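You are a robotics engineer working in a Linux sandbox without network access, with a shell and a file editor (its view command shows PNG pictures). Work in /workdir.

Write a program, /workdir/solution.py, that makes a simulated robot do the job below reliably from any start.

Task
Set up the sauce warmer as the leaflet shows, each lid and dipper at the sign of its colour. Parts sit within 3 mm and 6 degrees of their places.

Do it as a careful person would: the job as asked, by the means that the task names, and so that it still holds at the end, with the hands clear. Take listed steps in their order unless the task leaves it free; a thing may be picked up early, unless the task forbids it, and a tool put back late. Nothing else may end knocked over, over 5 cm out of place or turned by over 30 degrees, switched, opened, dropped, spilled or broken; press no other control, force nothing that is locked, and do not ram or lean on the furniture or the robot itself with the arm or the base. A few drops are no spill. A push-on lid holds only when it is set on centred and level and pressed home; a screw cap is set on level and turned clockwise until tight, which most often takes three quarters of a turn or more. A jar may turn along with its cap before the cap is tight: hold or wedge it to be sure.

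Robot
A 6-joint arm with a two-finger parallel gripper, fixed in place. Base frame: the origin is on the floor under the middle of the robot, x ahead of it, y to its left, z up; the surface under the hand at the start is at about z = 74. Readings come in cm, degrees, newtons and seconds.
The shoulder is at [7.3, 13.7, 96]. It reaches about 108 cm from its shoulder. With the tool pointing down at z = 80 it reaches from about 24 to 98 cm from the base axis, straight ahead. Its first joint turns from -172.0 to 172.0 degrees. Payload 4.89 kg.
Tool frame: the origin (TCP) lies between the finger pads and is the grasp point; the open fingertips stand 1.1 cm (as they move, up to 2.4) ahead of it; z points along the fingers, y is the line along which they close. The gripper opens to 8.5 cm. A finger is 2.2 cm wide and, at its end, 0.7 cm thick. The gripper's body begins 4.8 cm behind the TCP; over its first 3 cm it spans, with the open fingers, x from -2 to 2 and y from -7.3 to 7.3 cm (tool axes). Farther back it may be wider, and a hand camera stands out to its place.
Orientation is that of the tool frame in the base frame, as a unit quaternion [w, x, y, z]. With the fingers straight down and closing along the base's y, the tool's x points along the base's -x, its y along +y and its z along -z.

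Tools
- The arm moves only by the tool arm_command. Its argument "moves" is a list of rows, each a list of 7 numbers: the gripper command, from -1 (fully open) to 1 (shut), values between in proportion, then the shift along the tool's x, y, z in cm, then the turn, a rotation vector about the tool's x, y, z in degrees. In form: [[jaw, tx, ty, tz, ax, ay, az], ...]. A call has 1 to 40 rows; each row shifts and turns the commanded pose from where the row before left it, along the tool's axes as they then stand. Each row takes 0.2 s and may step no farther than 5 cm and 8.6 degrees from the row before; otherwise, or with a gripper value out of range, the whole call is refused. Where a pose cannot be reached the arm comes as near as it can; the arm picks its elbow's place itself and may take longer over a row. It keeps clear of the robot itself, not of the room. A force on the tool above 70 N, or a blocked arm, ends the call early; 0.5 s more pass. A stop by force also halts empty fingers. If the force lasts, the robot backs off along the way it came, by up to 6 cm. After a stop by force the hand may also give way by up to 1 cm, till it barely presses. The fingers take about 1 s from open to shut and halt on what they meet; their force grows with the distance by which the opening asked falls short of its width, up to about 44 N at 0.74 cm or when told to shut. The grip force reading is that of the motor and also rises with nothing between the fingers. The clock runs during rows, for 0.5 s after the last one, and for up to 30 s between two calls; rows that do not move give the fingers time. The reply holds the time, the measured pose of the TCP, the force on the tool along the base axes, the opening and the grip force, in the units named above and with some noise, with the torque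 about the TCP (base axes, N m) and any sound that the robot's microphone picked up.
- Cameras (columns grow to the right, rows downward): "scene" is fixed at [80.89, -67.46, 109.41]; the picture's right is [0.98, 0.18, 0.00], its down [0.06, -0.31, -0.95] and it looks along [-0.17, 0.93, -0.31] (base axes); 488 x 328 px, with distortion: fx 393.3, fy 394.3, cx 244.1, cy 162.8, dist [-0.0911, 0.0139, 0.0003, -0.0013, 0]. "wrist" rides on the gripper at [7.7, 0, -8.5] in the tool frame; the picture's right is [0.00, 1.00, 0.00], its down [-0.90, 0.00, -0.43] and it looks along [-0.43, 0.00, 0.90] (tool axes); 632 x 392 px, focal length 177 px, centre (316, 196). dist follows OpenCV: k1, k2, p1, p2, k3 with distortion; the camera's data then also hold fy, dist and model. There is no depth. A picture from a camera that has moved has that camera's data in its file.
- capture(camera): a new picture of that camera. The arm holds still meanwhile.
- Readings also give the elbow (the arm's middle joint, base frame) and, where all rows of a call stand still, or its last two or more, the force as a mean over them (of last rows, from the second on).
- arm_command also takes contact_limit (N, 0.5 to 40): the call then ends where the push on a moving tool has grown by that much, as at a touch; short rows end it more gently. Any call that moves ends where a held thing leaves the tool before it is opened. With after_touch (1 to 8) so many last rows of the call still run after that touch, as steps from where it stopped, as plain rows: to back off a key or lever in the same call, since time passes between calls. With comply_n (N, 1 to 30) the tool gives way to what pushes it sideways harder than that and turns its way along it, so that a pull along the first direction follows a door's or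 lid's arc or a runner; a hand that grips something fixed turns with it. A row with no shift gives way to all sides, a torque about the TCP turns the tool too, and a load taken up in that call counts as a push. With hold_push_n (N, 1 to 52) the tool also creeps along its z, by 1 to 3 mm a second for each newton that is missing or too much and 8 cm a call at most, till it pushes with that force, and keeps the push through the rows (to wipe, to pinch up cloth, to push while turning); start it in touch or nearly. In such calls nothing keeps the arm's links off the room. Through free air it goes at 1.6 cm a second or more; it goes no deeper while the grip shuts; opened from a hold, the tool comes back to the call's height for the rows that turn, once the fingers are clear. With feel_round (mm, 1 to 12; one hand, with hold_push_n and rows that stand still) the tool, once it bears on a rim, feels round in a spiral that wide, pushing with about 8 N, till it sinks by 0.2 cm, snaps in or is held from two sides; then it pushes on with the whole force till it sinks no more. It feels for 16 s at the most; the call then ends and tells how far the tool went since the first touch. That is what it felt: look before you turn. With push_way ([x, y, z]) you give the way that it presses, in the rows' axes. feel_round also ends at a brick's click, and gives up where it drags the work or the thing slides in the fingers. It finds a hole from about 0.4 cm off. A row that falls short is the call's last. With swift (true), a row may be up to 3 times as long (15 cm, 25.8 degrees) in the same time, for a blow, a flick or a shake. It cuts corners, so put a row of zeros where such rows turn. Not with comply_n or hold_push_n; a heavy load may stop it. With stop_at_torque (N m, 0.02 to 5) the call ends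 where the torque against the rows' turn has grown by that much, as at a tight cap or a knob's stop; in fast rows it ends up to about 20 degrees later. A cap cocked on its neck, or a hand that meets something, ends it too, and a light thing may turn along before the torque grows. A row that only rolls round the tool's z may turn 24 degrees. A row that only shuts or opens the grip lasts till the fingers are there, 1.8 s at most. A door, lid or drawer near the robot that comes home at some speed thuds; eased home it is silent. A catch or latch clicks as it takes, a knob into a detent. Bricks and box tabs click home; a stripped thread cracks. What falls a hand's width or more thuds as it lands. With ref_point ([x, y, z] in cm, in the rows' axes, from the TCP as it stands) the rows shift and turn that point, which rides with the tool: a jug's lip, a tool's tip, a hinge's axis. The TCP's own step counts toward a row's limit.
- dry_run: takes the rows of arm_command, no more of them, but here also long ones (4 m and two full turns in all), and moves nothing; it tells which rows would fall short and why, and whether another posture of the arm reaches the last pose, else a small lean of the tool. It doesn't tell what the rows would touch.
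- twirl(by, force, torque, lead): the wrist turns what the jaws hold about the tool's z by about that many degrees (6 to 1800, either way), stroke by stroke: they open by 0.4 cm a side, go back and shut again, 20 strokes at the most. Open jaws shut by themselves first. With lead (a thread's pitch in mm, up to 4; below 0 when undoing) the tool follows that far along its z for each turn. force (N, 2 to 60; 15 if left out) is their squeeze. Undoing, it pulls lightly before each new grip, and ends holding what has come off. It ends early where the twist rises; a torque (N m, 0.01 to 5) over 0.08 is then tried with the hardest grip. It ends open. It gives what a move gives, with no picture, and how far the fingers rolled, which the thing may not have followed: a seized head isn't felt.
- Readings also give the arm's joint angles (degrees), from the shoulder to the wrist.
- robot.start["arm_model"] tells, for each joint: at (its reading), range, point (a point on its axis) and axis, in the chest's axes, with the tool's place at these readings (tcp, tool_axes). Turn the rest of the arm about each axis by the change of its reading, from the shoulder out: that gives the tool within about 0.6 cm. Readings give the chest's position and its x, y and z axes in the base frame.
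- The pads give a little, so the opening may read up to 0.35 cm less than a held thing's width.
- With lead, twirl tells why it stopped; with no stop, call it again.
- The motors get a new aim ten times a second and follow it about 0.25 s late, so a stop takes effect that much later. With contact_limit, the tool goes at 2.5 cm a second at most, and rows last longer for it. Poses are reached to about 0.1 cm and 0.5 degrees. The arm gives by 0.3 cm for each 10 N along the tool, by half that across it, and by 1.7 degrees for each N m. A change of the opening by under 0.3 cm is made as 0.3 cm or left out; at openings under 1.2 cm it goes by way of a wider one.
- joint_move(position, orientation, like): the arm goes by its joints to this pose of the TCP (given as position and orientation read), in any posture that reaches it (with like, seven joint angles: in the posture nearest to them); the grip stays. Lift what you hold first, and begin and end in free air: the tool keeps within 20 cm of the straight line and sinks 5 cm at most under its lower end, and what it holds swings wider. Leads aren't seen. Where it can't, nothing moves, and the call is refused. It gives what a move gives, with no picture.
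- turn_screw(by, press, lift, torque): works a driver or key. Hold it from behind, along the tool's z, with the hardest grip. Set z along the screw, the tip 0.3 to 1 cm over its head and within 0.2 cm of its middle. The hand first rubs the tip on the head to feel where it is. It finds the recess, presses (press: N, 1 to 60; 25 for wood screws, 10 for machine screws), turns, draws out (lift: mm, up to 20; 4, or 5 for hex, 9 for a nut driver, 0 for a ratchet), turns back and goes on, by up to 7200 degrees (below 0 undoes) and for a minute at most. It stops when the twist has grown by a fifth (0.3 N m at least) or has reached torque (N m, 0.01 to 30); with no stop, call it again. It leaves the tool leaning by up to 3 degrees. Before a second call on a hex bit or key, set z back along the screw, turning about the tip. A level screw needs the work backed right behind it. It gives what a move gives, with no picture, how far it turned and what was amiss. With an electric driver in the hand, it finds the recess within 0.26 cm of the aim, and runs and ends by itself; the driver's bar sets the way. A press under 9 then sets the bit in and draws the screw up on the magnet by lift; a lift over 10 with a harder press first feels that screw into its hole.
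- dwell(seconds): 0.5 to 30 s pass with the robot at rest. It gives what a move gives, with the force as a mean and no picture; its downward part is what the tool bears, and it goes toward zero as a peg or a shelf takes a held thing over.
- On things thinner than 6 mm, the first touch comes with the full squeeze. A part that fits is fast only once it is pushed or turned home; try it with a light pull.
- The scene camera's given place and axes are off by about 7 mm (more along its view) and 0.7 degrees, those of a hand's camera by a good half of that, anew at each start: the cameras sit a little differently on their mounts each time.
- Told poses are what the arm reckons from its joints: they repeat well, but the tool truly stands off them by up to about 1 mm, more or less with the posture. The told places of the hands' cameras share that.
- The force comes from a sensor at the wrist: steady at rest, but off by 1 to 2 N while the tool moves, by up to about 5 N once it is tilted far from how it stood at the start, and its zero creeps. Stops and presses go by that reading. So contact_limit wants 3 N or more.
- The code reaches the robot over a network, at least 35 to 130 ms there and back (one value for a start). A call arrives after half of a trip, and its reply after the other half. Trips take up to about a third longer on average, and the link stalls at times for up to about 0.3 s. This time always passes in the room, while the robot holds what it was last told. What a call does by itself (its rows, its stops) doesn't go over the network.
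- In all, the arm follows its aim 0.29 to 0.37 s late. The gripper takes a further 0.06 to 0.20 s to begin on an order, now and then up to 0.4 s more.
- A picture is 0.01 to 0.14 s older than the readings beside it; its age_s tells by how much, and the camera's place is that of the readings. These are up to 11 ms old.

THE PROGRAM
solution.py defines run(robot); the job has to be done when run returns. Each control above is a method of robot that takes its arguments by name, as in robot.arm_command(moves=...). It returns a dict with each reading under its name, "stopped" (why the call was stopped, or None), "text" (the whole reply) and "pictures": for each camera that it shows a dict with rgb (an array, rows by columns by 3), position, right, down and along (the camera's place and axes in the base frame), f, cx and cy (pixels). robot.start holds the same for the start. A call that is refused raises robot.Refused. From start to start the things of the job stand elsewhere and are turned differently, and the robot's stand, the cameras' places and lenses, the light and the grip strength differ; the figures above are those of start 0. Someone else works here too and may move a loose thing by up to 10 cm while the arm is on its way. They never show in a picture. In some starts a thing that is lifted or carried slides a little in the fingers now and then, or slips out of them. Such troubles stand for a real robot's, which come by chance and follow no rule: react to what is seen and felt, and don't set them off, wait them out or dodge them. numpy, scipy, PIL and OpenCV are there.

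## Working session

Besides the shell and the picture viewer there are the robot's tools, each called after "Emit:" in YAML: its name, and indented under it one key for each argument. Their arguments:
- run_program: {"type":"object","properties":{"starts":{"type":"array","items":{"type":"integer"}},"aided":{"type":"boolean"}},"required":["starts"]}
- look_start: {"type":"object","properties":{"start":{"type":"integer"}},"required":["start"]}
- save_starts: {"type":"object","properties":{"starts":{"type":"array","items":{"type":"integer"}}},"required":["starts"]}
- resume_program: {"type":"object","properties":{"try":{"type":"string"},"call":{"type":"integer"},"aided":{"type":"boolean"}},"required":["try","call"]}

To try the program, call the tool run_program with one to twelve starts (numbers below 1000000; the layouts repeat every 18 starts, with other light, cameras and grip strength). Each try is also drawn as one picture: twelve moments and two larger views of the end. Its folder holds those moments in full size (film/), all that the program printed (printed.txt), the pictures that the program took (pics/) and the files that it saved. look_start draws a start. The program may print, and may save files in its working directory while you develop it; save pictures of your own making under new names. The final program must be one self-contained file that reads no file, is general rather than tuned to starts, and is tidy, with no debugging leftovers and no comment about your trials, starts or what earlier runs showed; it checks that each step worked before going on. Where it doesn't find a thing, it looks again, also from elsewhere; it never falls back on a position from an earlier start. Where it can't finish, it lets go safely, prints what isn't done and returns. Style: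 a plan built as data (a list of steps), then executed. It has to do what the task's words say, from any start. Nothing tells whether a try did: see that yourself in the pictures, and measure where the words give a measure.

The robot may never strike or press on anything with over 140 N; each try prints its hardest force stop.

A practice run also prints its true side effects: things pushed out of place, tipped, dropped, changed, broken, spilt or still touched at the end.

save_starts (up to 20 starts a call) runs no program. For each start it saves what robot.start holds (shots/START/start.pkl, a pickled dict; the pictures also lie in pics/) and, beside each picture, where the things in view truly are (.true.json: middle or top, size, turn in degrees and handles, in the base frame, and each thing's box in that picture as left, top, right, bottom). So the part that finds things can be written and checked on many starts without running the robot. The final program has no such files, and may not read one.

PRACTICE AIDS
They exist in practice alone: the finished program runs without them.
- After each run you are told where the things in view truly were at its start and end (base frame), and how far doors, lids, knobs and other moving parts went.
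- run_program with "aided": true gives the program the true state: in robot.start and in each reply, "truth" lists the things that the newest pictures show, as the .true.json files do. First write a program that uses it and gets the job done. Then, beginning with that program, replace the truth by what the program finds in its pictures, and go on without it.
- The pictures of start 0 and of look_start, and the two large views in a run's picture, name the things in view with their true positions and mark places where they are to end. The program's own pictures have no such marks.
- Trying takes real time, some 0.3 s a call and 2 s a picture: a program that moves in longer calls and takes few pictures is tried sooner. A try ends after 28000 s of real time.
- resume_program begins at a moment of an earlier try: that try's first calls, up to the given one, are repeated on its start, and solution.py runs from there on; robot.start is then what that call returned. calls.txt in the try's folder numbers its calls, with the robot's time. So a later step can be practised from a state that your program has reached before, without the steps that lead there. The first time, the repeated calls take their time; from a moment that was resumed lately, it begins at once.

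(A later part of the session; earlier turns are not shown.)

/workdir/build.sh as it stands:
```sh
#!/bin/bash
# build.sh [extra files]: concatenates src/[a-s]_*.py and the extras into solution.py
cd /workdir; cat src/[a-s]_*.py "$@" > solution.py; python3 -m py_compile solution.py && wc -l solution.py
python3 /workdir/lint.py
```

```bash
cd /workdir; cat src/x_debug.py; cat lg.sh; ./build.sh src/x_debug.py; cp -r src src_bak_054
```

```text
# ---- development only
import pickle, time, os, sys, traceback
np.set_printoptions(precision=2, suppress=True, linewidth=200)
_L = open('log.txt', 'w', buffering=1); _S = dict(n=0, W=None, step='', fits=[], calls=0, done=[], troubles=0)
_RES = open('/workdir/resume.txt').read().strip() if os.path.exists('/workdir/resume.txt') else None
_MAXT = int(open('/workdir/maxtrouble.txt').read()) if os.path.exists('/workdir/maxtrouble.txt') else 999
def LOG(*a): print(f"[{_S['calls']}]", *a, file=_L)
_KEYS = 'clock,position,orientation,ft_force,mean force,wrist_torque,gripper_width,grip_force,joint angles,elbow,joints allow a turn about the tool\'s z of,chest position,chest axes'.split(',')
class _Robot:
    def __init__(s, r, start): s.r = r; s.start = start; s.Refused = r.Refused
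    def __getattr__(s, n):
        def f(**k):
            rep = getattr(s.r, n)(**k); _S['calls'] += 1
            if isinstance(rep, dict) and rep.get('truth'): _S['truth'] = rep['truth']
            if n == 'arm_command':
                _S['rep'] = rep; extra = [l for l in rep['text'].strip().split('\n') if l.split(':')[0] not in _KEYS and not l.startswith('stopped')]
                if extra or rep['stopped'] and 'as much as was asked' not in rep['stopped']: LOG('   CMD', {a: b for a, b in k.items() if a != 'moves'}, rep['stopped'], '|', extra)
            if n == 'dry_run' and 'fall short' in rep['text']: LOG('   DRY', rep['text'][:100])
            return rep
        return f
_look = Arm.look
def look(s):
    v = _look(s); v.n = _S['calls']; v.opening = s.opening; v.tool = s.pose; return v
Arm.look = look
def rel(a, b, shape):
    d = inverse(a) @ b; return f"{moved(d, shape.middle) - shape.middle} {spin_of(d).round(1)}"
def keep(tag, thing, views, before, pose=None):
    W = _S['W']; _S['fits'].append(dict(tag=tag, step=_S['step'], kind=thing.kind.name, before=before, pose=(thing.pose if pose is None else pose).copy(), views=[(v.n, v.opening, v.tool) for v in views], mount=W.arm.mount.pose, board=W.world.board, place=thing.place,
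        carried=[(W.world.load.kind.name, p) for _, p in (views[0].carried if views else []) if W.world.load and thing is not W.world.load],
        others=[(t.kind.name, t.pose.copy()) for t in W.world.things if t is not thing], stands=[(t.kind.name, p) for t, (_, p) in W.world.stands.items()]))
def wrap(cls, name):
    def deco(g):
        f = getattr(cls, name); setattr(cls, name, lambda s, *a, **k: g(f, s, *a, **k))
    return deco
def mm(m): return f'e{m.edges:.2f} c{m.colours:.1f} s{m.shown:.1f}'
@wrap(Scout, 'refit')
def _(f, s, thing, views, *a, **k):
    b = thing.pose.copy(); r = f(s, thing, views, *a, **k); m = match(thing.kind.shape, thing.pose, views, s.world.bodies(thing))
    keep('refit', thing, views, b)
    if not r or gap(b, thing.pose)[0] > .1 or m.support < .45: LOG('  refit', thing.kind.name, r, mm(m), rel(b, thing.pose, thing.kind.shape))
    return r
@wrap(Scout, 'has_left')
def _(f, s, thing, views):
    r = f(s, thing, views)
    if r: LOG('  LEFT', thing.kind.name, mm(match(thing.kind.shape, thing.pose, views, s.world.bodies(thing)))); keep('left', thing, views, thing.pose)
    return r
@wrap(Worker, 'check_hold')
def _(f, s, **k):
    h0 = s.world.carried[1]; v = f(s, **k); b = s.arm.pose @ h0; t = s.world.load; c, v.carried = v.carried, []; p = c[0][1]; m = match(s.world.grasp.profile or t.kind.shape, p, [v], s.world.bodies()); keep('hold', t, [v], b, p); v.carried = c
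    R = s.arm.pose[:3, :3]; g = gap(p, b); t.pose = p
    LOG('  hold' if g[0] < (.25 if k or s.world.grasp.wedging else .001) and g[1] < 3 else '  SLID', f'w{s.arm.opening:.2f}', mm(m), (p - b)[:3, 3] @ R, (spin_of(p @ inverse(b)) @ R).round(1), truly(t)); return v
_lh = likeliest_hold
def likeliest_hold(held, slides, glances):
    r = _lh(held, slides, glances)
    if len(glances) > 1 and r is held: LOG('  no slide after all')
    return r
@wrap(Worker, 'pick')
def _(f, s, T):
    g = T.grasp; a, b = T.source @ g.tool, T.goal @ g.tool
    LOG(f"{_S['step']}: pick at {moved(inverse(s.world.board), T.thing.middle).round(1)} tilt {angle_between(T.source[:3,2],Z):.0f} cost {T.cost:.1f} w{g.width} lean {angle_between(a[:3,2],-Z):.0f}/{angle_between(b[:3,2],-Z):.0f} clr {s.world.pick_clearance(T.thing,g,T.source):.1f}/{s.world.place_clearance(T.thing,g,T.goal):.1f} hid {s.world.hidden(T.thing, raised(T.goal, T.thing.kind.entry + .5), g):.1f}")
    return f(s, T)
@wrap(World, 'way_up')
def _(f, s, start, pose):
    r = f(s, start, pose)
    if len(r) != len(s.way_out(s.load, pose, s.grasp)): LOG('  SIDESTEP', (r[1] - r[0])[:3, 3] @ s.board[:3, :3])
    return r
@wrap(Worker, 'is_home')
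def _(f, s, goal):
    r = f(s, goal); LOG('  home', r, (s.arm.pose @ s.world.carried[1] - goal)[:3, 3] @ s.scout.base.pose[:3, :3], 'stopped' if s.arm.stopped else 'no stop'); return r
def truly(t):
    T = [u for u in _S.get('truth', []) if all(w in u['name'] for w in t.kind.name.split())]
    if not T: return ''
    u = min(T, key=lambda u: norm(u['centre'] - t.middle)); R = _S['W'].scout.base.pose[:3, :3]; B = [b for b in _S['truth'] if 'base' in b['name']]
    if B: _S['tb'] = shift(*B[0]['centre'][:2], B[0]['foot_top_z'][0]) @ spin(B[0]['yaw'] * Z)
    return f"| true {(u['centre'] - t.middle) @ R} tilt {u['tilt']}" + (f" inbase {(u['centre'] - _S['tb'][:3, 3]) @ spin(heading(_S['W'].scout.base.pose) * Z)[:3, :3]}" if 'tb' in _S and t.place is not None else '')
@wrap(Worker, 'check_seat')
def _(f, s, t, views):
    p = t.place; f(s, t, views); q, t.place = t.place, p
    LOG('  SITS', t.kind.name, q is not None and not t.lost, rel(s.scout.base.pose @ p, t.pose, t.kind.shape), truly(t)); t.place = q
@wrap(Scout, 'examine')
def _(f, s, t, pose, views):
    n = len(views); f(s, t, pose, views); keep('exam', t, views[n:] or views, pose); LOG('  examine', t.kind.name, not t.lost, mm(match(t.kind.shape, t.pose, views[n:] or views, s.world.bodies(t))), rel(pose, t.pose, t.kind.shape), truly(t))
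def dump(s):
    w = s.world; T = w.things + ([w.load] if w.load else [])
    pickle.dump(dict(things=[(t.kind.name, t.pose, t.place, t.lost) for t in T], stands={T.index(t): p for t, (_, p) in w.stands.items()}, board=w.board, mount=s.arm.mount.pose, jaw=s.arm.jaw,
        calls=_S['calls'], start={k: v for k, v in s.arm.robot.start.items() if k != 'pictures'}, rep={k: v for k, v in _S['rep'].items() if k != 'pictures'},
        v2=1, load=w.load and (w.grasp.tool, w.grasp.width, w.grasp.cost, w.grasp.sidle, w.grasp.wedging, w.grasp.grounded, w.grasp.rearing, w.grasp.profile is not None), mk=w.load and w.grasp.makeshift), open(f"state{_S['calls']}.pkl", 'wb'))
def restore(s, D):
    w = s.world; T = [Thing(s.scout.kinds[n], p, pl, h and 'v2' in D) for n, p, pl, h in D['things']]; w.things = list(T); s.scout.base = [t for t in T if t.kind.name == 'base'][0]
    w.stands = {T[i]: (T[i].kind.stand, p) for i, p in D['stands'].items()}; w.board = D['board']; w.furniture = [table_shape()]; s.arm.mount.pose = D['mount']; s.arm.jaw = D['jaw']; s.arm.note(D['rep'])
    _S['calls'] = D['calls']; _S['rep'] = D['rep']
    if D['load']: w.load = w.things.pop(); w.grasp = Grasp(*D['load'][:7], makeshift=D.get('mk', False), profile=next(g.profile for g in w.load.kind.grasps if g.profile) if D['load'][7] else None)
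@wrap(Worker, 'attempt')
def _(f, s, step):
    dump(s); _S['step'] = step.name; return f(s, step)
@wrap(Worker, 'recover')
def _(f, s, tr):
    if tr: LOG(' TROUBLE', tr, moved(inverse(s.world.board), s.arm.pose[:3, 3]).round(1)); _S['troubles'] += 1
    if _S['troubles'] > _MAXT: raise KeyboardInterrupt
    if tr and s.world.load: dump(s)
    return f(s, tr)
@wrap(Worker, '__init__')
def _(f, s, *a):
    _S['W'] = s; return f(s, *a)
@wrap(Scout, 'find_again')
def _(f, s, t, *a):
    b = t.middle; r = f(s, t, *a); LOG('  found again', t.kind.name, moved(inverse(s.world.board), b).round(1), '->', moved(inverse(s.world.board), t.middle).round(1), f'tilt {angle_between(t.pose[:3,2],Z):.0f}'); return r
@wrap(Scout, 'candidates')
def _(f, s, t, sweep, seats=()):
    keep('cand', t, sweep.views, t.pose); _S['fits'][-1].update(seats=list(seats), grid=(sweep.grid[0, 0, :2], sweep.grid[-1, -1, :2], sweep.cell), lost=[u.lost for u in s.world.things if u is not t]); r = f(s, t, sweep, seats)
    LOG('  cands', [f"{mm(x)} {moved(inverse(s.world.board) @ x.pose, t.kind.shape.middle).round(1)} t{angle_between(x.pose[:3,2],Z):.0f}" for x in r[:3]]); return r
@wrap(Scout, 'find_all')
def _(f, s, w):
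    if _RES:
        W = _S['W']; restore(W, pickle.load(open('/workdir/' + _RES, 'rb')))
        if W.world.load: W.recover(None)
        return
    r = f(s, w); LOG('board', s.world.board[:3, 3], round(heading(s.world.board), 1), 'mount', s.arm.mount.pose[:3, 3], spin_of(s.arm.mount.pose), 'base', s.base.pose[:3, 3], spin_of(spin(-heading(s.base.pose) * Z) @ s.base.pose)); return r
_search = search
def search(sweep, kind, rests, count, *a, **k):
    t = time.process_time(); r = _search(sweep, kind, rests, count, *a, **k)
    if len(r) < count or min(x.support for x in r) < .45 or _S['step']: LOG('  search', kind.name, len(rests), [mm(x) for x in r], f'{time.process_time()-t:.0f}s')
    return r
import json
_INJ = json.load(open('/workdir/inject.txt')) if os.path.exists('/workdir/inject.txt') else None
if _INJ:
    _S.update(tried=collections.Counter(), quit=set(), per=collections.Counter())
    @wrap(Worker, 'undone')
    def _(f, s):
        bad = set(_S['quit'])
        for st in s.plan:
            if bad & set(st.onto): bad.add(st.name)
        return [st for st in f(s) if st.name not in bad and any(t.kind.name == st.kind and t.place is None for t in s.world.things + [s.world.load] * bool(s.world.load)) + (not s.world.things) and not any(w in st.name for w in _INJ['skip'])]
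    @wrap(Worker, 'recover')
    def _(f, s, tr):
        if tr:
            _S['per'][_S['step']] += 9 if 'any more' in str(tr) else 3 if 'no grasp' in str(tr) else 0 if 'test drop' in str(tr) else 1
            if _S['per'][_S['step']] > 7:
                LOG(' QUIT', _S['step'], tr); _S['quit'].add(_S['step']); _S['step'] = ''
                if s.world.load and s.holds(): s.put_aside()
                if 'any more' in str(tr): s.world.things[:] = [t for t in s.world.things if not t.lost]; _S['gone'] = _S.get('gone', 0) + 1
                if _S.get('gone', 0) > 1: raise KeyboardInterrupt
                for t in s.world.things: t.lost = False
                return
        return f(s, tr)
    @wrap(Worker, 'insert')
    def _(f, s, step):
        if 'rng' not in _S: _S['rng'] = np.random.default_rng(int(1000 * abs(s.world.board[0, 3])) + _INJ.get('seed', 0))
        _S['drop'] = _S['tried'][step.name] < _INJ.get('n', 1) and _S['rng'].random() < _INJ['p'].get(step.kind.split()[-1], 0); _S['tried'][step.name] += 1
        try: return f(s, step)
        finally: _S['drop'] = False
    @wrap(Arm, 'follow')
    def _(f, s, poses, **k):
        if not _S.get('drop'): return f(s, poses, **k)
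        _S['drop'] = False; n = max(2, int(len(poses) * _S['rng'].uniform(*_INJ.get('at', (.15, 1.05))))); poses = (poses + poses[-1:] * 9)[:n + 2]
        if len(poses) > 30: f(s, poses[:-20]); poses = poses[-20:]
        rows = s.rows(poses + poses[-1:] * 3); wide = max(1 - 2 * (s.opening + 1.5) / FULL_OPENING, -1)
        for r in rows[-5:]: r[0] = wide
        s.note(s.robot.arm_command(moves=rows)); LOG(' INJECT', _S['step'], moved(inverse(_S['W'].world.board), s.pose[:3, 3]).round(1))
        f(s, [s.pose] * 2); s.stopped = 'test drop'; return False
_run = run
def run(robot):
    t = time.time()
    try: _run(_Robot(robot, pickle.load(open('/workdir/' + _RES, 'rb'))['start'] if _RES else robot.start))
    except KeyboardInterrupt: LOG('too many troubles')
    except Exception: LOG(traceback.format_exc()); raise
    finally:
        pickle.dump(_S['fits'], open('fits.pkl', 'wb')); LOG('END', f'{time.time()-t:.0f}s real, cpu {time.process_time():.0f}s, clock', _S['rep'].get('clock'))
#!/bin/bash
# lg.sh RUNPREFIX [from] [to]: compact log
f=$(ls -d /workdir/runs/$1* | head -1)/log.txt
awk -v a=${2:-0} -v b=${3:-99999} '{n=substr($1,2)+0; if ($1!~/^\[/ || (n>=a && n<=b)) print}' $f | sed -e 's/  */ /g' -e 's/-0\. /0 /g' -e 's/\b0\. /0 /g' -e 's/\[ /[/g' -e 's/ \]/]/g' -e 's/\b0\.\([0-9]\)/.\1/g' -e "s/, 'push_way[^}]*//" -e 's/; the commanded pose[^|]*//' | cut -c1-${W:-170}
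2512 solution.py
long lines: []
```

Emit:
run_program:
  starts: [44,46,47,48,49,50,51,52]
  aided: true

```text
start 44: the program ran to its end; ended at 864 s after 483 calls; force stops 0; side effects: none; picture: runs/054_start44/film.png
truly, at the start (base frame, cm): warmer base middle [50.8, 26.3, 77.0], turned -45.0 degrees; warming candle middle [48.5, 6.2, 76.1], turned -160.0 degrees; sauce pot middle [10.5, 40.7, 77.6], turned -45.0 degrees; yellow knob lid middle [78.4, -10.1, 76.3], turned 175.0 degrees; yellow dipper middle [76.4, 11.0, 82.0], turned -45.0 degrees; yellow dhal sign middle [58.2, -7.5, 77.2], turned -45.0 degrees; warming candle middle [44.8, 12.9, 76.1], turned -80.0 degrees; sauce pot middle [19.3, 51.1, 77.6], turned -44.0 degrees; green knob lid middle [89.5, 5.1, 76.3], turned -63.0 degrees; green dipper middle [66.3, 0.8, 82.0], turned -45.0 degrees; green chutney sign middle [62.0, -3.6, 77.2], turned -45.0 degrees; warming candle middle [37.8, 21.1, 76.1], turned -49.0 degrees; sauce pot middle [25.2, 58.9, 77.6], turned -48.0 degrees; red knob lid middle [66.4, -16.8, 76.6], turned -122.0 degrees; red dipper middle [71.4, 5.9, 82.0], turned -45.0 degrees; red sambal sign middle [51.7, -1.2, 77.2], turned -45.0 degrees
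truly, at the end (base frame, cm): warmer base middle [50.8, 26.3, 77.0], turned -45.0 degrees; warming candle middle [43.7, 31.9, 77.9], turned -140.0 degrees; sauce pot middle [43.6, 31.9, 83.0], turned -73.0 degrees; yellow knob lid middle [43.6, 31.9, 86.6], turned -141.0 degrees; yellow dipper middle [49.0, 37.3, 83.8], turned -44.0 degrees; yellow dhal sign middle [38.9, 27.1, 79.0], turned -44.0 degrees; warming candle middle [50.1, 25.7, 77.9], turned -63.0 degrees; sauce pot middle [50.1, 25.6, 83.0], turned -76.0 degrees; green knob lid middle [50.1, 25.6, 86.6], turned -48.0 degrees; green dipper middle [55.4, 30.9, 83.8], turned -44.0 degrees; green chutney sign middle [45.4, 20.7, 79.0], turned -44.0 degrees; warming candle middle [56.6, 19.4, 77.9], turned -19.0 degrees; sauce pot middle [56.5, 19.4, 83.0], turned -95.0 degrees; red knob lid middle [56.5, 19.4, 86.6], turned -122.0 degrees; red dipper middle [61.9, 24.7, 83.8], turned -45.0 degrees; red sambal sign middle [51.8, 14.5, 79.0], turned -45.0 degrees
right pot: not where it was: pot
the warmer is set up

start 46: the program ran to its end; ended at 1060 s after 531 calls; force stops 0; side effects: none; picture: runs/054_start46/film.png
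truly, at the start (base frame, cm): warmer base middle [45.5, -23.5, 77.0], turned -90.0 degrees; warming candle middle [31.7, -23.4, 76.1], turned -169.0 degrees; sauce pot middle [26.4, 17.0, 77.6], turned 127.0 degrees; yellow knob lid middle [42.3, -64.2, 76.6], turned 163.0 degrees; yellow dipper middle [55.8, -48.7, 82.0], turned 25.0 degrees; yellow dhal sign middle [26.5, -52.5, 77.2], turned -90.0 degrees; warming candle middle [20.9, -7.3, 75.8], turned 125.0 degrees; sauce pot middle [39.5, 17.0, 77.6], turned 51.0 degrees; green knob lid middle [56.6, -58.8, 76.5], turned -164.0 degrees; green dipper middle [36.3, -50.0, 82.0], turned 51.0 degrees; green chutney sign middle [32.0, -52.5, 77.2], turned -90.0 degrees; warming candle middle [30.9, -13.3, 76.1], turned -96.0 degrees; sauce pot middle [52.8, 19.1, 77.6], turned 100.0 degrees; red knob lid middle [22.3, -63.3, 76.6], turned 150.0 degrees; red dipper middle [45.4, -52.5, 82.0], turned -90.0 degrees; red sambal sign middle [26.5, -43.5, 77.2], turned -90.0 degrees
truly, at the end (base frame, cm): warmer base middle [45.5, -23.5, 77.0], turned -90.0 degrees; warming candle middle [44.5, -14.5, 77.9], turned -138.0 degrees; sauce pot middle [44.5, -32.6, 83.0], turned 67.0 degrees; yellow knob lid middle [44.5, -14.6, 86.6], turned -168.0 degrees; yellow dipper middle [52.1, -14.5, 83.8], turned -91.0 degrees; yellow dhal sign middle [37.7, -14.5, 79.0], turned -90.0 degrees; warming candle middle [44.5, -32.6, 77.9], turned 170.0 degrees; sauce pot middle [44.5, -14.6, 83.0], turned 19.0 degrees; green knob lid middle [44.5, -23.6, 86.6], turned -164.0 degrees; green dipper middle [52.1, -23.6, 83.8], turned -90.0 degrees; green chutney sign middle [37.7, -23.5, 79.0], turned -90.0 degrees; warming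 candle middle [44.5, -23.6, 77.9], turned -80.0 degrees; sauce pot middle [44.5, -23.5, 83.0], turned 55.0 degrees; red knob lid middle [44.5, -32.5, 86.6], turned 135.0 degrees; red dipper middle [52.1, -32.5, 83.8], turned -90.0 degrees; red sambal sign middle [37.7, -32.5, 79.0], turned 90.0 degrees
right pot: it does not go into its seat
the warmer is set up

start 47: the program ran to its end; ended at 894 s after 470 calls; force stops 0; side effects: none; picture: runs/054_start47/film.png
truly, at the start (base frame, cm): warmer base middle [58.5, 18.6, 77.0], turned -44.0 degrees; warming candle middle [34.1, 16.6, 76.1], turned 169.0 degrees; sauce pot middle [18.1, 32.8, 77.6], turned -44.0 degrees; yellow knob lid middle [81.7, -13.1, 76.6], turned -44.0 degrees; yellow dipper middle [84.2, 3.4, 82.0], turned -44.0 degrees; yellow dhal sign middle [66.0, -15.3, 77.2], turned -44.0 degrees; warming candle middle [38.7, 10.9, 76.1], turned 34.0 degrees; sauce pot middle [27.8, 42.2, 77.6], turned 10.0 degrees; green knob lid middle [92.4, -1.5, 76.6], turned 125.0 degrees; green dipper middle [74.1, -6.9, 82.0], turned -44.0 degrees; green chutney sign middle [69.8, -11.3, 77.2], turned -44.0 degrees; warming candle middle [53.5, -11.1, 75.7], turned -42.0 degrees; sauce pot middle [32.7, 57.0, 77.3], turned -76.0 degrees; red knob lid middle [77.6, -26.0, 76.4], turned -69.0 degrees; red dipper middle [79.0, -0.9, 82.0], turned 54.0 degrees; red sambal sign middle [59.6, -9.0, 77.2], turned -44.0 degrees
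truly, at the end (base frame, cm): warmer base middle [58.5, 18.6, 77.0], turned -44.0 degrees; sauce pot middle [57.8, 17.9, 83.0], turned -76.0 degrees; yellow knob lid middle [51.4, 24.1, 86.6], turned 46.0 degrees; yellow dipper middle [56.6, 29.6, 83.8], turned -44.0 degrees; yellow dhal sign middle [46.6, 19.3, 79.0], turned -44.0 degrees; warming candle middle [57.8, 17.8, 77.9], turned 48.0 degrees; sauce pot middle [51.3, 24.1, 83.0], turned -9.0 degrees; green knob lid middle [57.8, 17.9, 86.6], turned 140.0 degrees; green dipper middle [63.0, 23.3, 83.8], turned -45.0 degrees; green chutney sign middle [53.0, 13.0, 79.0], turned -44.0 degrees; warming candle middle [64.3, 11.6, 77.9], turned -11.0 degrees; sauce pot middle [64.1, 11.5, 83.0], turned -127.0 degrees; red knob lid middle [64.1, 11.5, 86.6], turned -68.0 degrees; red dipper middle [69.4, 17.0, 83.8], turned -44.0 degrees; red sambal sign middle [59.4, 6.7, 79.0], turned -44.0 degrees; end panel middle [67.8, 8.1, 81.4], turned -44.0 degrees
the warmer is set up

start 48: the program ran to its end; ended at 1005 s after 533 calls; force stops 0; side effects: none; picture: runs/054_start48/film.png
truly, at the start (base frame, cm): warmer base middle [57.3, 34.9, 77.0], turned -44.0 degrees; warming candle middle [33.5, 23.5, 75.7], turned -166.0 degrees; sauce pot middle [15.9, 48.5, 77.6], turned 70.0 degrees; yellow knob lid middle [80.5, 3.2, 76.6], turned -44.0 degrees; yellow dipper middle [81.2, 22.7, 82.0], turned 58.0 degrees; yellow dhal sign middle [64.8, 1.1, 77.2], turned -44.0 degrees; warming candle middle [36.8, 33.2, 76.1], turned 112.0 degrees; sauce pot middle [24.9, 57.3, 77.6], turned -44.0 degrees; green knob lid middle [90.4, 9.1, 76.6], turned -49.0 degrees; green dipper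 middle [72.9, 9.4, 82.0], turned -44.0 degrees; green chutney sign middle [68.6, 5.0, 77.2], turned -44.0 degrees; warming candle middle [50.3, 9.4, 76.1], turned 43.0 degrees; sauce pot middle [33.0, 67.3, 77.6], turned 62.0 degrees; red knob lid middle [71.4, -7.9, 76.6], turned -99.0 degrees; red dipper middle [77.9, 14.6, 82.0], turned -44.0 degrees; red sambal sign middle [58.3, 7.4, 77.2], turned -44.0 degrees
truly, at the end (base frame, cm): warmer base middle [57.3, 34.9, 77.0], turned -44.0 degrees; warming candle middle [63.0, 27.9, 77.9], turned -144.0 degrees; sauce pot middle [50.2, 40.3, 83.0], turned -2.0 degrees; yellow knob lid middle [50.0, 40.4, 86.7], turned 1.0 degrees; yellow dipper middle [55.3, 45.9, 83.8], turned -44.0 degrees; yellow dhal sign middle [45.4, 35.6, 79.0], turned 136.0 degrees; warming candle middle [50.2, 40.5, 77.9], turned 97.0 degrees; sauce pot middle [63.1, 27.9, 83.0], turned -94.0 degrees; green knob lid middle [56.4, 34.3, 86.7], turned -19.0 degrees; green dipper middle [61.8, 39.7, 83.8], turned -45.0 degrees; green chutney sign middle [51.8, 29.3, 79.0], turned -44.0 degrees; warming candle middle [56.6, 34.3, 77.9], turned 73.0 degrees; sauce pot middle [56.6, 34.2, 83.0], turned 21.0 degrees; red knob lid middle [63.1, 27.8, 86.6], turned -72.0 degrees; red dipper middle [68.3, 33.4, 83.8], turned -45.0 degrees; red sambal sign middle [58.2, 23.1, 79.0], turned -44.0 degrees
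top plate: it slipped out of the fingers
the warmer is set up

start 49: the program ran to its end; ended at 833 s after 451 calls; force stops 0; side effects: none; picture: runs/054_start49/film.png
truly, at the start (base frame, cm): warmer base middle [59.4, 19.1, 77.0], turned -45.0 degrees; warming candle middle [36.6, 15.0, 76.1], turned 172.0 degrees; sauce pot middle [14.5, 34.4, 77.6], turned 98.0 degrees; yellow knob lid middle [82.2, -12.9, 76.6], turned -45.0 degrees; yellow dipper middle [87.2, 3.7, 82.0], turned -157.0 degrees; yellow dhal sign middle [66.5, -14.8, 77.2], turned -45.0 degrees; warming candle middle [61.9, -18.7, 75.7], turned -63.0 degrees; sauce pot middle [21.8, 43.1, 77.6], turned 136.0 degrees; green knob lid middle [94.5, -7.3, 76.6], turned 173.0 degrees; green dipper middle [74.7, -6.6, 82.0], turned -45.0 degrees; green chutney sign middle [70.4, -11.0, 77.2], turned -45.0 degrees; warming candle middle [42.1, 5.8, 76.1], turned 32.0 degrees; sauce pot middle [33.4, 53.0, 77.6], turned -61.0 degrees; red knob lid middle [74.1, -21.1, 76.6], turned -45.0 degrees; red dipper middle [79.4, 2.9, 82.0], turned 125.0 degrees; red sambal sign middle [60.1, -8.5, 77.2], turned -45.0 degrees
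truly, at the end (base frame, cm): warmer base middle [59.4, 19.1, 77.0], turned -45.0 degrees; warming candle middle [52.4, 24.8, 77.9], turned -172.0 degrees; sauce pot middle [52.4, 24.7, 83.0], turned 67.0 degrees; yellow knob lid middle [52.3, 24.8, 86.6], turned -16.0 degrees; yellow dipper middle [57.8, 30.1, 83.8], turned -44.0 degrees; yellow dhal sign middle [47.5, 20.0, 79.0], turned 134.0 degrees; warming candle middle [65.1, 11.9, 77.9], turned -31.0 degrees; sauce pot middle [58.8, 18.4, 83.0], turned 90.0 degrees; green knob lid middle [58.7, 18.5, 86.6], turned -172.0 degrees; green dipper middle [64.1, 23.7, 83.8], turned -45.0 degrees; green chutney sign middle [53.8, 13.6, 79.0], turned -45.0 degrees; warming candle middle [58.7, 18.4, 77.9], turned 48.0 degrees; sauce pot middle [65.1, 12.1, 83.0], turned -107.0 degrees; red knob lid middle [65.1, 12.1, 86.6], turned -15.0 degrees; red dipper middle [70.3, 17.4, 83.8], turned -45.0 degrees; red sambal sign middle [60.3, 7.2, 79.0], turned -46.0 degrees
the warmer is set up

start 50: the program ran to its end; ended at 948 s after 501 calls; force stops 0; side effects: none; picture: runs/054_start50/film.png
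truly, at the start (base frame, cm): warmer base middle [70.5, 23.0, 77.0], turned 139.0 degrees; warming candle middle [56.2, 16.2, 76.1], turned -132.0 degrees; sauce pot middle [32.3, 34.9, 77.6], turned -46.0 degrees; yellow knob lid middle [94.4, -13.2, 76.6], turned -46.0 degrees; yellow dipper middle [99.3, 4.8, 82.0], turned -149.0 degrees; yellow dhal sign middle [78.5, -14.8, 77.2], turned -46.0 degrees; warming candle middle [55.2, 1.3, 75.7], turned 67.0 degrees; sauce pot middle [39.0, 42.9, 77.6], turned 147.0 degrees; green knob lid middle [108.5, -4.9, 76.6], turned -105.0 degrees; green dipper middle [87.0, -6.7, 82.0], turned -46.0 degrees; green chutney sign middle [82.5, -11.0, 77.2], turned -46.0 degrees; warming candle middle [69.7, -0.1, 76.1], turned 114.0 degrees; sauce pot middle [48.6, 52.3, 77.6], turned -38.0 degrees; red knob lid middle [86.0, -21.1, 76.6], turned -46.0 degrees; red dipper middle [92.2, -1.7, 82.0], turned -46.0 degrees; red sambal sign middle [72.3, -8.3, 77.2], turned -46.0 degrees
truly, at the end (base frame, cm): warmer base middle [70.5, 23.0, 77.0], turned 139.0 degrees; warming candle middle [78.0, 17.8, 77.9], turned -140.0 degrees; sauce pot middle [78.0, 17.8, 83.0], turned -40.0 degrees; yellow knob lid middle [78.0, 17.9, 86.6], turned -25.0 degrees; yellow dipper middle [73.1, 12.1, 83.8], turned 144.0 degrees; yellow dhal sign middle [82.4, 23.0, 79.0], turned 139.0 degrees; warming candle middle [64.3, 29.5, 77.9], turned 101.0 degrees; sauce pot middle [71.2, 23.7, 83.0], turned 116.0 degrees; green knob lid middle [71.2, 23.7, 86.6], turned -75.0 degrees; green dipper middle [66.2, 18.0, 83.8], turned 140.0 degrees; green chutney sign middle [75.6, 28.9, 79.0], turned -41.0 degrees; warming candle middle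 [71.2, 23.7, 77.9], turned 134.0 degrees; sauce pot middle [64.3, 29.6, 83.0], turned -63.0 degrees; red knob lid middle [64.3, 29.6, 86.6], turned -11.0 degrees; red dipper middle [59.5, 23.9, 83.8], turned 139.0 degrees; red sambal sign middle [68.8, 34.7, 79.0], turned -41.0 degrees
yellow dipper: it slipped out of the fingers
the warmer is set up

start 51: the program ran to its end; ended at 812 s after 445 calls; force stops 0; side effects: none; picture: runs/054_start51/film.png
truly, at the start (base frame, cm): warmer base middle [57.2, 21.7, 77.0], turned -44.0 degrees; warming candle middle [34.4, 14.5, 76.1], turned 137.0 degrees; sauce pot middle [13.0, 38.0, 77.6], turned -94.0 degrees; yellow knob lid middle [80.4, -10.0, 76.6], turned -44.0 degrees; yellow dipper middle [82.8, 6.5, 82.0], turned -44.0 degrees; yellow dhal sign middle [64.6, -12.1, 77.2], turned -44.0 degrees; warming candle middle [35.5, 23.2, 76.1], turned -147.0 degrees; sauce pot middle [20.1, 48.8, 77.3], turned 43.0 degrees; green knob lid middle [91.7, 1.6, 76.6], turned -134.0 degrees; green dipper middle [72.8, -3.8, 82.0], turned -44.0 degrees; green chutney sign middle [68.5, -8.2, 77.2], turned -44.0 degrees; warming candle middle [47.9, 6.6, 76.1], turned -51.0 degrees; sauce pot middle [30.1, 55.6, 77.6], turned 55.0 degrees; red knob lid middle [72.3, -18.3, 76.6], turned -44.0 degrees; red dipper middle [77.8, 1.4, 82.0], turned -44.0 degrees; red sambal sign middle [58.2, -5.8, 77.2], turned -44.0 degrees
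truly, at the end (base frame, cm): warmer base middle [57.2, 21.7, 77.0], turned -44.0 degrees; warming candle middle [56.5, 21.0, 77.9], turned 137.0 degrees; sauce pot middle [50.0, 27.2, 83.0], turned -122.0 degrees; yellow knob lid middle [50.0, 27.2, 86.6], turned -14.0 degrees; yellow dipper middle [55.2, 32.7, 83.8], turned -44.0 degrees; yellow dhal sign middle [45.3, 22.4, 79.0], turned -44.0 degrees; warming candle middle [62.9, 14.7, 77.9], turned -162.0 degrees; sauce pot middle [62.9, 14.7, 83.0], turned -21.0 degrees; green knob lid middle [56.4, 21.0, 86.6], turned -119.0 degrees; green dipper middle [61.7, 26.4, 83.8], turned -45.0 degrees; green chutney sign middle [51.7, 16.1, 79.0], turned -45.0 degrees; warming candle middle [50.0, 27.3, 77.9], turned -36.0 degrees; sauce pot middle [56.4, 21.0, 83.0], turned 25.0 degrees; red knob lid middle [62.9, 14.7, 86.6], turned -14.0 degrees; red dipper middle [68.2, 20.0, 83.8], turned -44.0 degrees; red sambal sign middle [58.2, 9.8, 79.0], turned -44.0 degrees
the warmer is set up

start 52: the program ran to its end; ended at 876 s after 462 calls; force stops 0; side effects: none; picture: runs/054_start52/film.png
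truly, at the start (base frame, cm): warmer base middle [38.5, 45.5, 77.0], turned 0.0 degrees; warming candle middle [42.2, 31.1, 76.1], turned 174.0 degrees; sauce pot middle [-5.3, 22.2, 77.6], turned -47.0 degrees; yellow knob lid middle [83.1, 38.7, 76.5], turned -134.0 degrees; yellow dipper middle [69.0, 55.0, 82.0], turned 76.0 degrees; yellow dhal sign middle [67.5, 26.5, 77.2], turned 0.0 degrees; warming candle middle [23.2, 28.4, 76.1], turned -18.0 degrees; sauce pot middle [-0.3, 39.0, 77.6], turned 0.0 degrees; green knob lid middle [79.5, 52.4, 76.6], turned 69.0 degrees; green dipper middle [67.5, 38.1, 82.0], turned 0.0 degrees; green chutney sign middle [67.5, 32.0, 77.2], turned 0.0 degrees; warming candle middle [41.7, 20.5, 75.7], turned -137.0 degrees; sauce pot middle [1.1, 50.9, 77.6], turned -86.0 degrees; red knob lid middle [82.1, 22.1, 76.6], turned 159.0 degrees; red dipper middle [63.6, 45.9, 82.0], turned -140.0 degrees; red sambal sign middle [58.5, 26.5, 77.2], turned 0.0 degrees
truly, at the end (base frame, cm): warmer base middle [38.5, 45.5, 77.0], turned 0.0 degrees; warming candle middle [29.6, 44.5, 77.9], turned -170.0 degrees; sauce pot middle [47.5, 44.5, 83.0], turned -100.0 degrees; yellow knob lid middle [29.5, 44.7, 86.6], turned 176.0 degrees; yellow dipper middle [29.5, 52.1, 83.8], turned 0.0 degrees; yellow dhal sign middle [29.5, 37.7, 79.0], turned 0.0 degrees; warming candle middle [38.6, 44.5, 77.9], turned -18.0 degrees; sauce pot middle [38.5, 44.6, 83.0], turned -39.0 degrees; green knob lid middle [38.5, 44.6, 86.6], turned 84.0 degrees; green dipper middle [38.5, 52.0, 83.8], turned 0.0 degrees; green chutney sign middle [38.5, 37.7, 79.0], turned 1.0 degrees; warming candle middle [47.6, 44.4, 77.9], turned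 -106.0 degrees; sauce pot middle [29.5, 44.7, 83.0], turned -121.0 degrees; red knob lid middle [47.5, 44.5, 86.6], turned -170.0 degrees; red dipper middle [47.6, 52.0, 83.8], turned 0.0 degrees; red sambal sign middle [47.6, 37.7, 79.0], turned 0.0 degrees
the warmer is set up
```

```bash
cd /workdir; for s in 44 46 47 48 49 50 51 52; do echo "== $s"; ./lg.sh 054_start$s | grep -v " hold \|refit\|DRY\|search\|cands\|SITS.*True\|home True\|: pick at" | cut -c1-150 | head -30; done
```

```text
== 44
[51] board [46.26 21.74 75.25] -44.5 mount [.1 .32 .9] [-.09 .02 .14] base [50.83 26.39 75.25] [0 -.01 0]
[65] home False [.02 .07 .5] stopped
[88] home False [-.03 -.01 .41] stopped
[93] home False [0 .07 .47] stopped
[94] CMD {'hold_push_n': 8, 'feel_round': 3} stopped in row 3: it sank and bears again, or is held from two sides| ['the tool went since the first tou
[132] home False [-.01 -.04 1.82] stopped
[141] home False [.02 -.03 1.9] stopped
[142] CMD {'hold_push_n': 8, 'feel_round': 3} stopped in row 3: it sank and bears again, or is held from two sides| ['the tool went since the first to
[229] TROUBLE not where it was: pot [-43.8 12.6 11.5]
[250] examine pot True e0.73 c1.0 s1.5 [0 -.07 0] [0 0 15.] | true [-.06 .01 -.24] tilt 0
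[250] found again pot [-41. 11.7 2.6] -> [-38.2 4.1 2.6] tilt 0
[384] SLID w5.21 e0.73 c1.0 s0.4 [-.26 -.1 .05] [.9 -2.1 .2] | true [.03 -.15 -.26] tilt 0
[391] SLID w5.21 e0.73 c1.0 s0.5 [.18 -.03 .05] [.2 2.1 .3] | true [-.05 -.1 -.22] tilt 2
[411] SLID w5.21 e0.57 c1.0 s0.4 [.2 .02 -.05] [-.2 2.6 .1] | true [-.05 .01 -.26] tilt 2
[413] home False [.02 .05 1.22] stopped
[419] home False [-.02 -.07 1.08] stopped
[420] CMD {'hold_push_n': 8, 'feel_round': 3} stopped in row 3: it sank and bears again, or is held from two sides| ['the tool went since the first to
[437] no slide after all
[441] SLID w5.21 e0.50 c1.0 s0.4 [.64 .01 -.15] [-.1 8.3 .3] | true [.01 .16 -.27] tilt 1
[446] home False [.03 -.02 1.19] stopped
[450] SLID w5.21 e0.53 c1.0 s0.4 [-.54 -.03 .19] [.2 -6.4 .1] | true [-.04 -.14 -.21] tilt 7
[454] home False [.03 0 .88] stopped
[455] CMD {'hold_push_n': 8, 'feel_round': 3} None | ['the tool went since the first touch: [.11, .01, -.17]']
[483] END 1045s real, cpu 100s, clock 863.6
== 46
[63] board [39.05 -23.6 75.25] -90.1 mount [.19 .05 -.11] [-.39 .07 -.13] base [45.55 -23.62 75.25] [0 0 -0.]
[112] SLID w4.40 e0.69 c0.9 s0.5 [.2 -.07 -.06] [.5 1.8 -.1] | true [-.15 -.08 -.41] tilt 1
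[124] examine candle True e0.58 c1.0 s2.6 [-.04 .03 -.26] [-.2 -.2 .4] | true [-.04 .03 -.23] tilt 0
[138] home False [-.01 -.03 .42] stopped
[143] home False [.02 -.04 .42] stopped
[144] CMD {'hold_push_n': 8, 'feel_round': 3} stopped in row 3: it sank and bears again, or is held from two sides| ['the tool went since the first to
[183] SLID w0.48 e0.62 c1.0 s0.8 [-.14 0 .01] [0 -.6 0] 
[200] SLID w1.41 e0.89 c1.0 s0.2 [-.09 0 .36] [-.1 -.1 -.3] 
[258] SLID w8.19 e0.51 c1.0 s0.5 [.04 .01 .67] [.3 2.9 .1] | true [.61 0 .41] tilt 0
[265] home False [-.08 .11 3.98] stopped
[273] home False [-.01 .02 4.03] stopped
[274] CMD {'hold_push_n': 8, 'feel_round': 3} stopped in row 3: it sank and bears again, or is held from two sides| ['the tool went since the first to
[275] home False [-.35 .32 .05] stopped
[281] SLID w8.19 e0.45 c1.0 s0.5 [.11 -.08 -.18] [.7 .8 .1] | true [.02 -.62 .21] tilt 3
[286] home False [.01 .07 4.19] stopped
[287] CMD {'hold_push_n': 8, 'feel_round': 3} stopped in row 3: it sank and bears again, or is held from two sides| ['the tool went since the first to
[290] SLID w8.19 e0.52 c1.0 s0.5 [-.12 -.02 -.08] [.2 -1.3 0] | true [.06 -.56 .15] tilt 5
[290] home False [-.68 .41 1.71] no stop
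[297] home False [.01 0 4.41] stopped
[298] CMD {'hold_push_n': 8, 'feel_round': 3} stopped in row 3: it sank and bears again, or is held from two sides| ['the tool went since the first to
[299] home False [-.02 .46 .27] stopped
[300] TROUBLE it does not go into its seat [9.1 5.7 17.1]
[305] SLID w8.19 e0.46 c1.0 s0.5 [-.03 -.04 .25] [.3 .6 .1] | true [.59 -.33 .4] tilt 3
[317] examine pot True e0.83 c1.0 s1.5 [-.55 -.01 .36] [.1 -.6 -.2] | true [-.16 -.13 -.23] tilt 0
[453] home False [-.02 .15 .94] stopped
[459] home False [.02 .14 .96] stopped
[460] CMD {'hold_push_n': 8, 'feel_round': 3} stopped in row 3: it sank and bears again, or is held from two sides| ['the tool went since the first to
[497] home False [-.03 .03 .94] stopped
[502] home False [.05 .03 1.11] stopped
[503] CMD {'hold_push_n': 8, 'feel_round': 3} stopped in row 3: it sank and bears again, or is held from two sides| ['the tool went since the first to
== 47
[52] board [53.86 14. 75.18] -44.2 mount [.11 .18 .67] [-.02 .24 .29] base [58.4 18.67 75.18] [0 -.01 0]
[66] home False [.01 0 .43] stopped
[71] home False [0 -.02 .38] stopped
[72] CMD {'hold_push_n': 8, 'feel_round': 3} stopped in row 3: it sank and bears again, or is held from two sides| ['the tool went since the first tou
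[75] no slide after all
[75] home False [-.06 -.15 1.21] no stop
[79] SLID w4.36 e0.83 c1.0 s0.6 [-.02 .03 -.23] [-.1 -1.9 0] | true [.14 .11 -.16] tilt 1
[85] home False [-.03 -.01 .38] stopped
[86] CMD {'hold_push_n': 8, 'feel_round': 3} stopped in row 3: it sank and bears again, or is held from two sides| ['the tool went since the first tou
[89] SLID w4.32 e0.86 c1.0 s0.6 [-.01 .01 -.24] [-.2 -1.7 0] | true [.06 .05 -.27] tilt 0
[89] home False [.03 -.11 1.6] no stop
[147] home False [.03 .01 1.69] stopped
[153] home False [.07 -.02 1.71] stopped
[154] CMD {'hold_push_n': 8, 'feel_round': 3} stopped in row 3: it sank and bears again, or is held from two sides| ['the tool went since the first to
[157] SLID w0.47 e0.35 c1.0 s0.5 [.27 0 -.23] [0 1.4 0] 
[157] home False [.16 -.26 1.56] no stop
[165] home False [.03 -.02 2.09] stopped
[166] CMD {'hold_push_n': 8, 'feel_round': 3} stopped in row 3: it sank and bears again, or is held from two sides| ['the tool went since the first to
[196] SLID w1.40 e0.81 c1.0 s0.2 [.02 .01 .43] [-.1 .2 -.1] 
[239] no slide after all
[357] no slide after all
[396] home False [-.02 .05 .65] stopped
[418] home False [-.01 .06 1.03] stopped
[470] END 1060s real, cpu 93s, clock 893.7
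== 48
[51] board [52.73 30.31 75.24] -44.2 mount [-.19 .43 -1.01] [-.06 .24 .03] base [57.27 34.97 75.24] [0 0 0.]
[82] home False [-.02 .05 .41] stopped
[87] home False [-.04 .02 .4] stopped
[88] CMD {'hold_push_n': 8, 'feel_round': 3} stopped in row 3: it sank and bears again, or is held from two sides| ['the tool went since the first tou
[152] CMD {} stopped in row 39: the held thing left the tool| []
[152] TROUBLE it slipped out of the fingers [-25.5 -4.2 7.1]
[175] examine base True e0.56 c1.0 s1.5 [.05 .07 0] [0 0 0.] | true [-.02 -.12 -.23] tilt 0
[175] found again base [0 6.5 2.] -> [.1 6.6 2.] tilt 0
[196] examine plate True e0.84 c1.0 s1.5 [-.01 .01 -.07] [0 0 .1] 
[196] found again plate [-25.5 -.1 6.7] -> [-25.5 -1.9 1.7] tilt 0
[231] SLID w1.57 e0.73 c1.0 s0.4 [.03 -.03 -.01] [-.1 -.1 .2] 
[244] examine plate True e0.85 c1.0 s1.5 [-.1 0 -.15] [.1 -.2 .3] 
[253] SLID w1.34 e0.78 c1.0 s0.2 [.08 0 .3] [.1 .4 -.1] 
[450] SLID w5.18 e0.64 c1.0 s0.4 [.17 -.01 .04] [.1 2. .2] | true [.08 -.05 -.21] tilt 2
[452] home False [-.01 0 1.03] stopped
[486] SLID w5.18 e0.64 c1.0 s0.4 [-.3 -.02 .05] [.1 -2.7 .6] | true [-.06 -.19 -.11] tilt 0
[491] SLID w5.18 e0.69 c1.0 s0.4 [.26 -.01 .2] [.2 2.8 -.4] | true [.03 -.13 -.16] tilt 2
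[495] home False [.06 .09 1.14] stopped
[504] home False [-.02 -.03 .98] stopped
[505] CMD {'hold_push_n': 8, 'feel_round': 3} stopped in row 3: it sank and bears again, or is held from two sides| ['the tool went since the first to
[533] END 1140s real, cpu 111s, clock 1004.7
== 49
[59] board [54.75 14.54 75.24] -45.0 mount [.12 .46 -.34] [-.29 -.22 -.08] base [59.36 19.15 75.24] [0 0 0.]
[77] home False [.06 -.03 .52] stopped
[84] home False [.08 0 .52] stopped
[85] CMD {'hold_push_n': 8, 'feel_round': 3} stopped in row 3: it sank and bears again, or is held from two sides| ['the tool went since the first tou
[121] SLID w4.36 e0.61 c1.0 s0.6 [-.19 .02 .24] [-.2 -4.2 0] | true [.19 -.03 -.18] tilt 3
[139] no slide after all
[149] home False [.02 -.03 1.78] stopped
[153] SLID w0.48 e0.23 c1.0 s0.7 [.04 0 -.28] [0 -.1 0] 
[156] home False [.02 -.08 2.07] stopped
[157] CMD {'hold_push_n': 8, 'feel_round': 3} stopped in row 3: it sank and bears again, or is held from two sides| ['the tool went since the first to
[189] SLID w1.41 e0.74 c1.0 s0.2 [.05 .03 .35] [-.4 .6 0] 
[337] SLID w1.21 e0.59 c1.0 s0.3 [-.05 .03 .35] [-.4 -.2 -.2] | true [.21 -.04 .18] tilt 0
[360] SLID w1.21 e0.65 c1.0 s0.3 [-.13 .01 .31] [0 -.6 .1] | true [-.09 -.04 .08] tilt 1
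[422] SLID w5.19 e0.74 c1.0 s0.4 [.2 .04 -.04] [-.3 2.5 -.1] | true [-.03 -.04 -.16] tilt 2
[451] END 975s real, cpu 90s, clock 832.8
== 50
[51] board [67.48 14.85 75.19] -46.2 mount [-.15 .19 -.31] [.5 -.05 -.22] base [70.45 22.99 75.19] [-.01 0 0]
[154] SLID w1.41 e0.89 c1.0 s0.2 [-.07 -.06 .41] [.2 -.4 .3] 
[220] no slide after all
[260] SLID w2.17 e0.72 c1.0 s0.3 [-.21 -.02 .1] [.2 -.7 .3] | true [.06 -.03 -.06] tilt 55
[272] examine green lid True e0.81 c1.0 s1.7 [-.54 .18 -3.19] [26.4 50.5 50.9] | true [-.03 -.01 -.13] tilt 0
[318] SLID w1.20 e0.51 c1.0 s0.4 [1.12 -.29 2.14] [1.2 1.5 -.2] | true [-.09 -.16 -.82] tilt 1
[328] home False [-.12 -.04 .73] stopped
[331] CMD {} stopped in row 5: the held thing left the tool| []
[331] TROUBLE it slipped out of the fingers [5.8 .8 20.9]
[354] examine yellow dipper True e0.61 c1.0 s1.1 [-.06 .02 -.03] [0 0 -3.8] | true [-.05 .07 -.06] tilt 0
[354] found again yellow dipper [5.8 2.2 12.5] -> [5.8 2.2 8.7] tilt 0
[430] home False [.01 .02 1.26] stopped
[434] SLID w5.21 e0.59 c1.0 s0.4 [.24 0 -.03] [-.1 2.9 .6] | true [-.01 .03 -.21] tilt 1
[437] home False [.04 .07 1.2] stopped
[438] CMD {'hold_push_n': 8, 'feel_round': 3} stopped in row 3: it sank and bears again, or is held from two sides| ['the tool went since the first to
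[501] END 1065s real, cpu 113s, clock 947.7
== 51
[59] board [52.57 16.99 75.31] -44.3 mount [.11 -.05 -.43] [.34 .38 .23] base [57.13 21.64 75.31] [0 0 0.]
[91] home False [.02 0 .39] stopped
[133] home False [.03 -.02 1.79] stopped
[171] SLID w1.41 e0.82 c1.0 s0.2 [-.05 .02 .31] [-.6 .3 -.1] 
[234] SLID w8.35 e0.61 c1.0 s0.5 [-.23 -.03 .14] [-.3 -2.3 0] | true [.03 .07 -.16] tilt 1
[324] no slide after all
[373] SLID w5.20 e0.72 c1.0 s0.4 [.26 .01 -.11] [-.1 3.5 .1] | true [-.02 .1 -.32] tilt 3
[415] SLID w5.20 e0.75 c1.0 s0.4 [.23 .04 -.1] [-.3 3.1 .1] | true [-.04 .17 -.38] tilt 2
[445] END 964s real, cpu 90s, clock 811.6
== 52
[51] board [38.63 39.03 75.24] -.0 mount [-.17 .01 -.2] [-.18 .21 -.19] base [38.56 45.54 75.24] [0 -.01 0]
[90] home False [0 -.01 .42] stopped
[161] SLID w1.39 e0.88 c1.0 s0.2 [-.07 .01 .34] [-.3 .4 -.1] 
[164] SLID w1.45 e0.92 c1.0 s0.2 [-.05 -.13 .4] [-2.7 .2 0] 
[239] examine pot True e0.85 c1.0 s1.5 [.06 0 -.04] [.1 0 0] | true [-.04 -.08 -.22] tilt 0
[305] SLID w2.21 e0.62 c1.0 s0.4 [.13 -.07 .04] [.4 .8 0] | true [-.03 .02 -.1] tilt 1
[346] SLID w1.58 e0.70 c1.0 s0.3 [-.33 -.03 .6] [.1 -1.4 .2] | true [-.06 -.01 -.03] tilt 2
[369] SLID w1.19 e0.70 c1.0 s0.3 [.02 -.05 .73] [.1 .1 .1] | true [.04 -.02 .11] tilt 0
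[391] home False [-.04 .14 1.05] stopped
[397] no slide after all
[462] END 1004s real, cpu 91s, clock 875.9
```

```bash
cd /workdir; ls runs/054_start48 | grep -v state; for s in 48 52; do ./lg.sh 054_start$s | grep "SITS" | grep -i "lid\|pot" | cut -c1-160; done; tail -3 runs/054_start48/printed.txt
```

```text
calls.txt
film
film.png
fits.pkl
log.txt
pics
printed.txt
solution.py
[283] SITS pot True [.08 -.29 -.01] [0 .6 0] | true [.03 -.03 -.22] tilt 0 inbase [-8.85 -1.09 8.]
[302] SITS pot True [.04 -.04 -.01] [.2 .2 0] | true [.07 -.06 -.22] tilt 0 inbase [.06 -1.06 8.]
[323] SITS pot True [.21 .06 -.01] [-1. -.5 0] | true [-.06 -.03 -.22] tilt 0 inbase [9.04 -.93 8.]
[341] SITS yellow lid True [.12 -.08 .05] [.2 -.5 0] | true [-.01 -.03 -.24] tilt 2 inbase [-9.07 -1.15 11.7]
[362] SITS green lid True [-.08 .01 .04] [.1 -.3 0] | true [-.04 0 -.23] tilt 2 inbase [-.22 -1.06 11.7]
[380] SITS red lid True [.12 .03 .01] [0 -.5 0] | true [.03 -.09 -.3] tilt 0 inbase [9.11 -1.05 11.6]
[531] SITS yellow lid True [-.08 -.08 .01] [-.2 1.2 0] | true [.04 -.07 -.2] tilt 2 inbase [-9.07 -1.1 11.7]
[531] SITS green lid True [-.2 -.08 -.02] [.5 1.5 0] | true [0 0 -.18] tilt 2 inbase [-.23 -1.06 11.7]
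[531] SITS red lid True [.19 -.09 -.09] [.6 -.1 0] | true [-.03 -.08 -.2] tilt 0 inbase [9.1 -1.1 11.6]
[195] SITS pot True [.12 0 .04] [.1 .6 0] | true [-.05 .06 -.26] tilt 0 inbase [-9. -.79 8.]
[216] SITS pot True [.09 -.03 .02] [-.1 .3 0] | true [-.05 -.02 -.24] tilt 0 inbase [0 -.9 8.]
[256] SITS pot True [.07 0 0] [-.1 -.5 0] | true [.02 -.02 -.23] tilt 0 inbase [9. -1. 8.]
[273] SITS yellow lid True [.19 -.15 -.04] [-.2 -.2 0] | true [-.1 -.08 -.25] tilt 0 inbase [-9.1 -.81 11.6]
[290] SITS green lid True [.01 -.02 -.04] [0 -.3 0] | true [-.04 .03 -.25] tilt 0 inbase [0 -.9 11.6]
[313] SITS red lid True [-.04 -.05 -.04] [.1 -.1 0] | true [-.06 -.04 -.25] tilt 0 inbase [9. -1.02 11.6]
[460] SITS yellow lid True [.21 -.09 -.11] [0 .1 0] | true [.02 -.07 -.18] tilt 0 inbase [-9. -.79 11.6]
[460] SITS green lid True [.06 .03 -.13] [-.6 .1 0] | true [0 0 -.16] tilt 0 inbase [0 -.9 11.6]
[460] SITS red lid True [-.01 .02 -.12] [-.5 0 0] | true [-.05 -.05 -.17] tilt 0 inbase [9. -1.01 11.6]
top plate: it slipped out of the fingers
the warmer is set up
```

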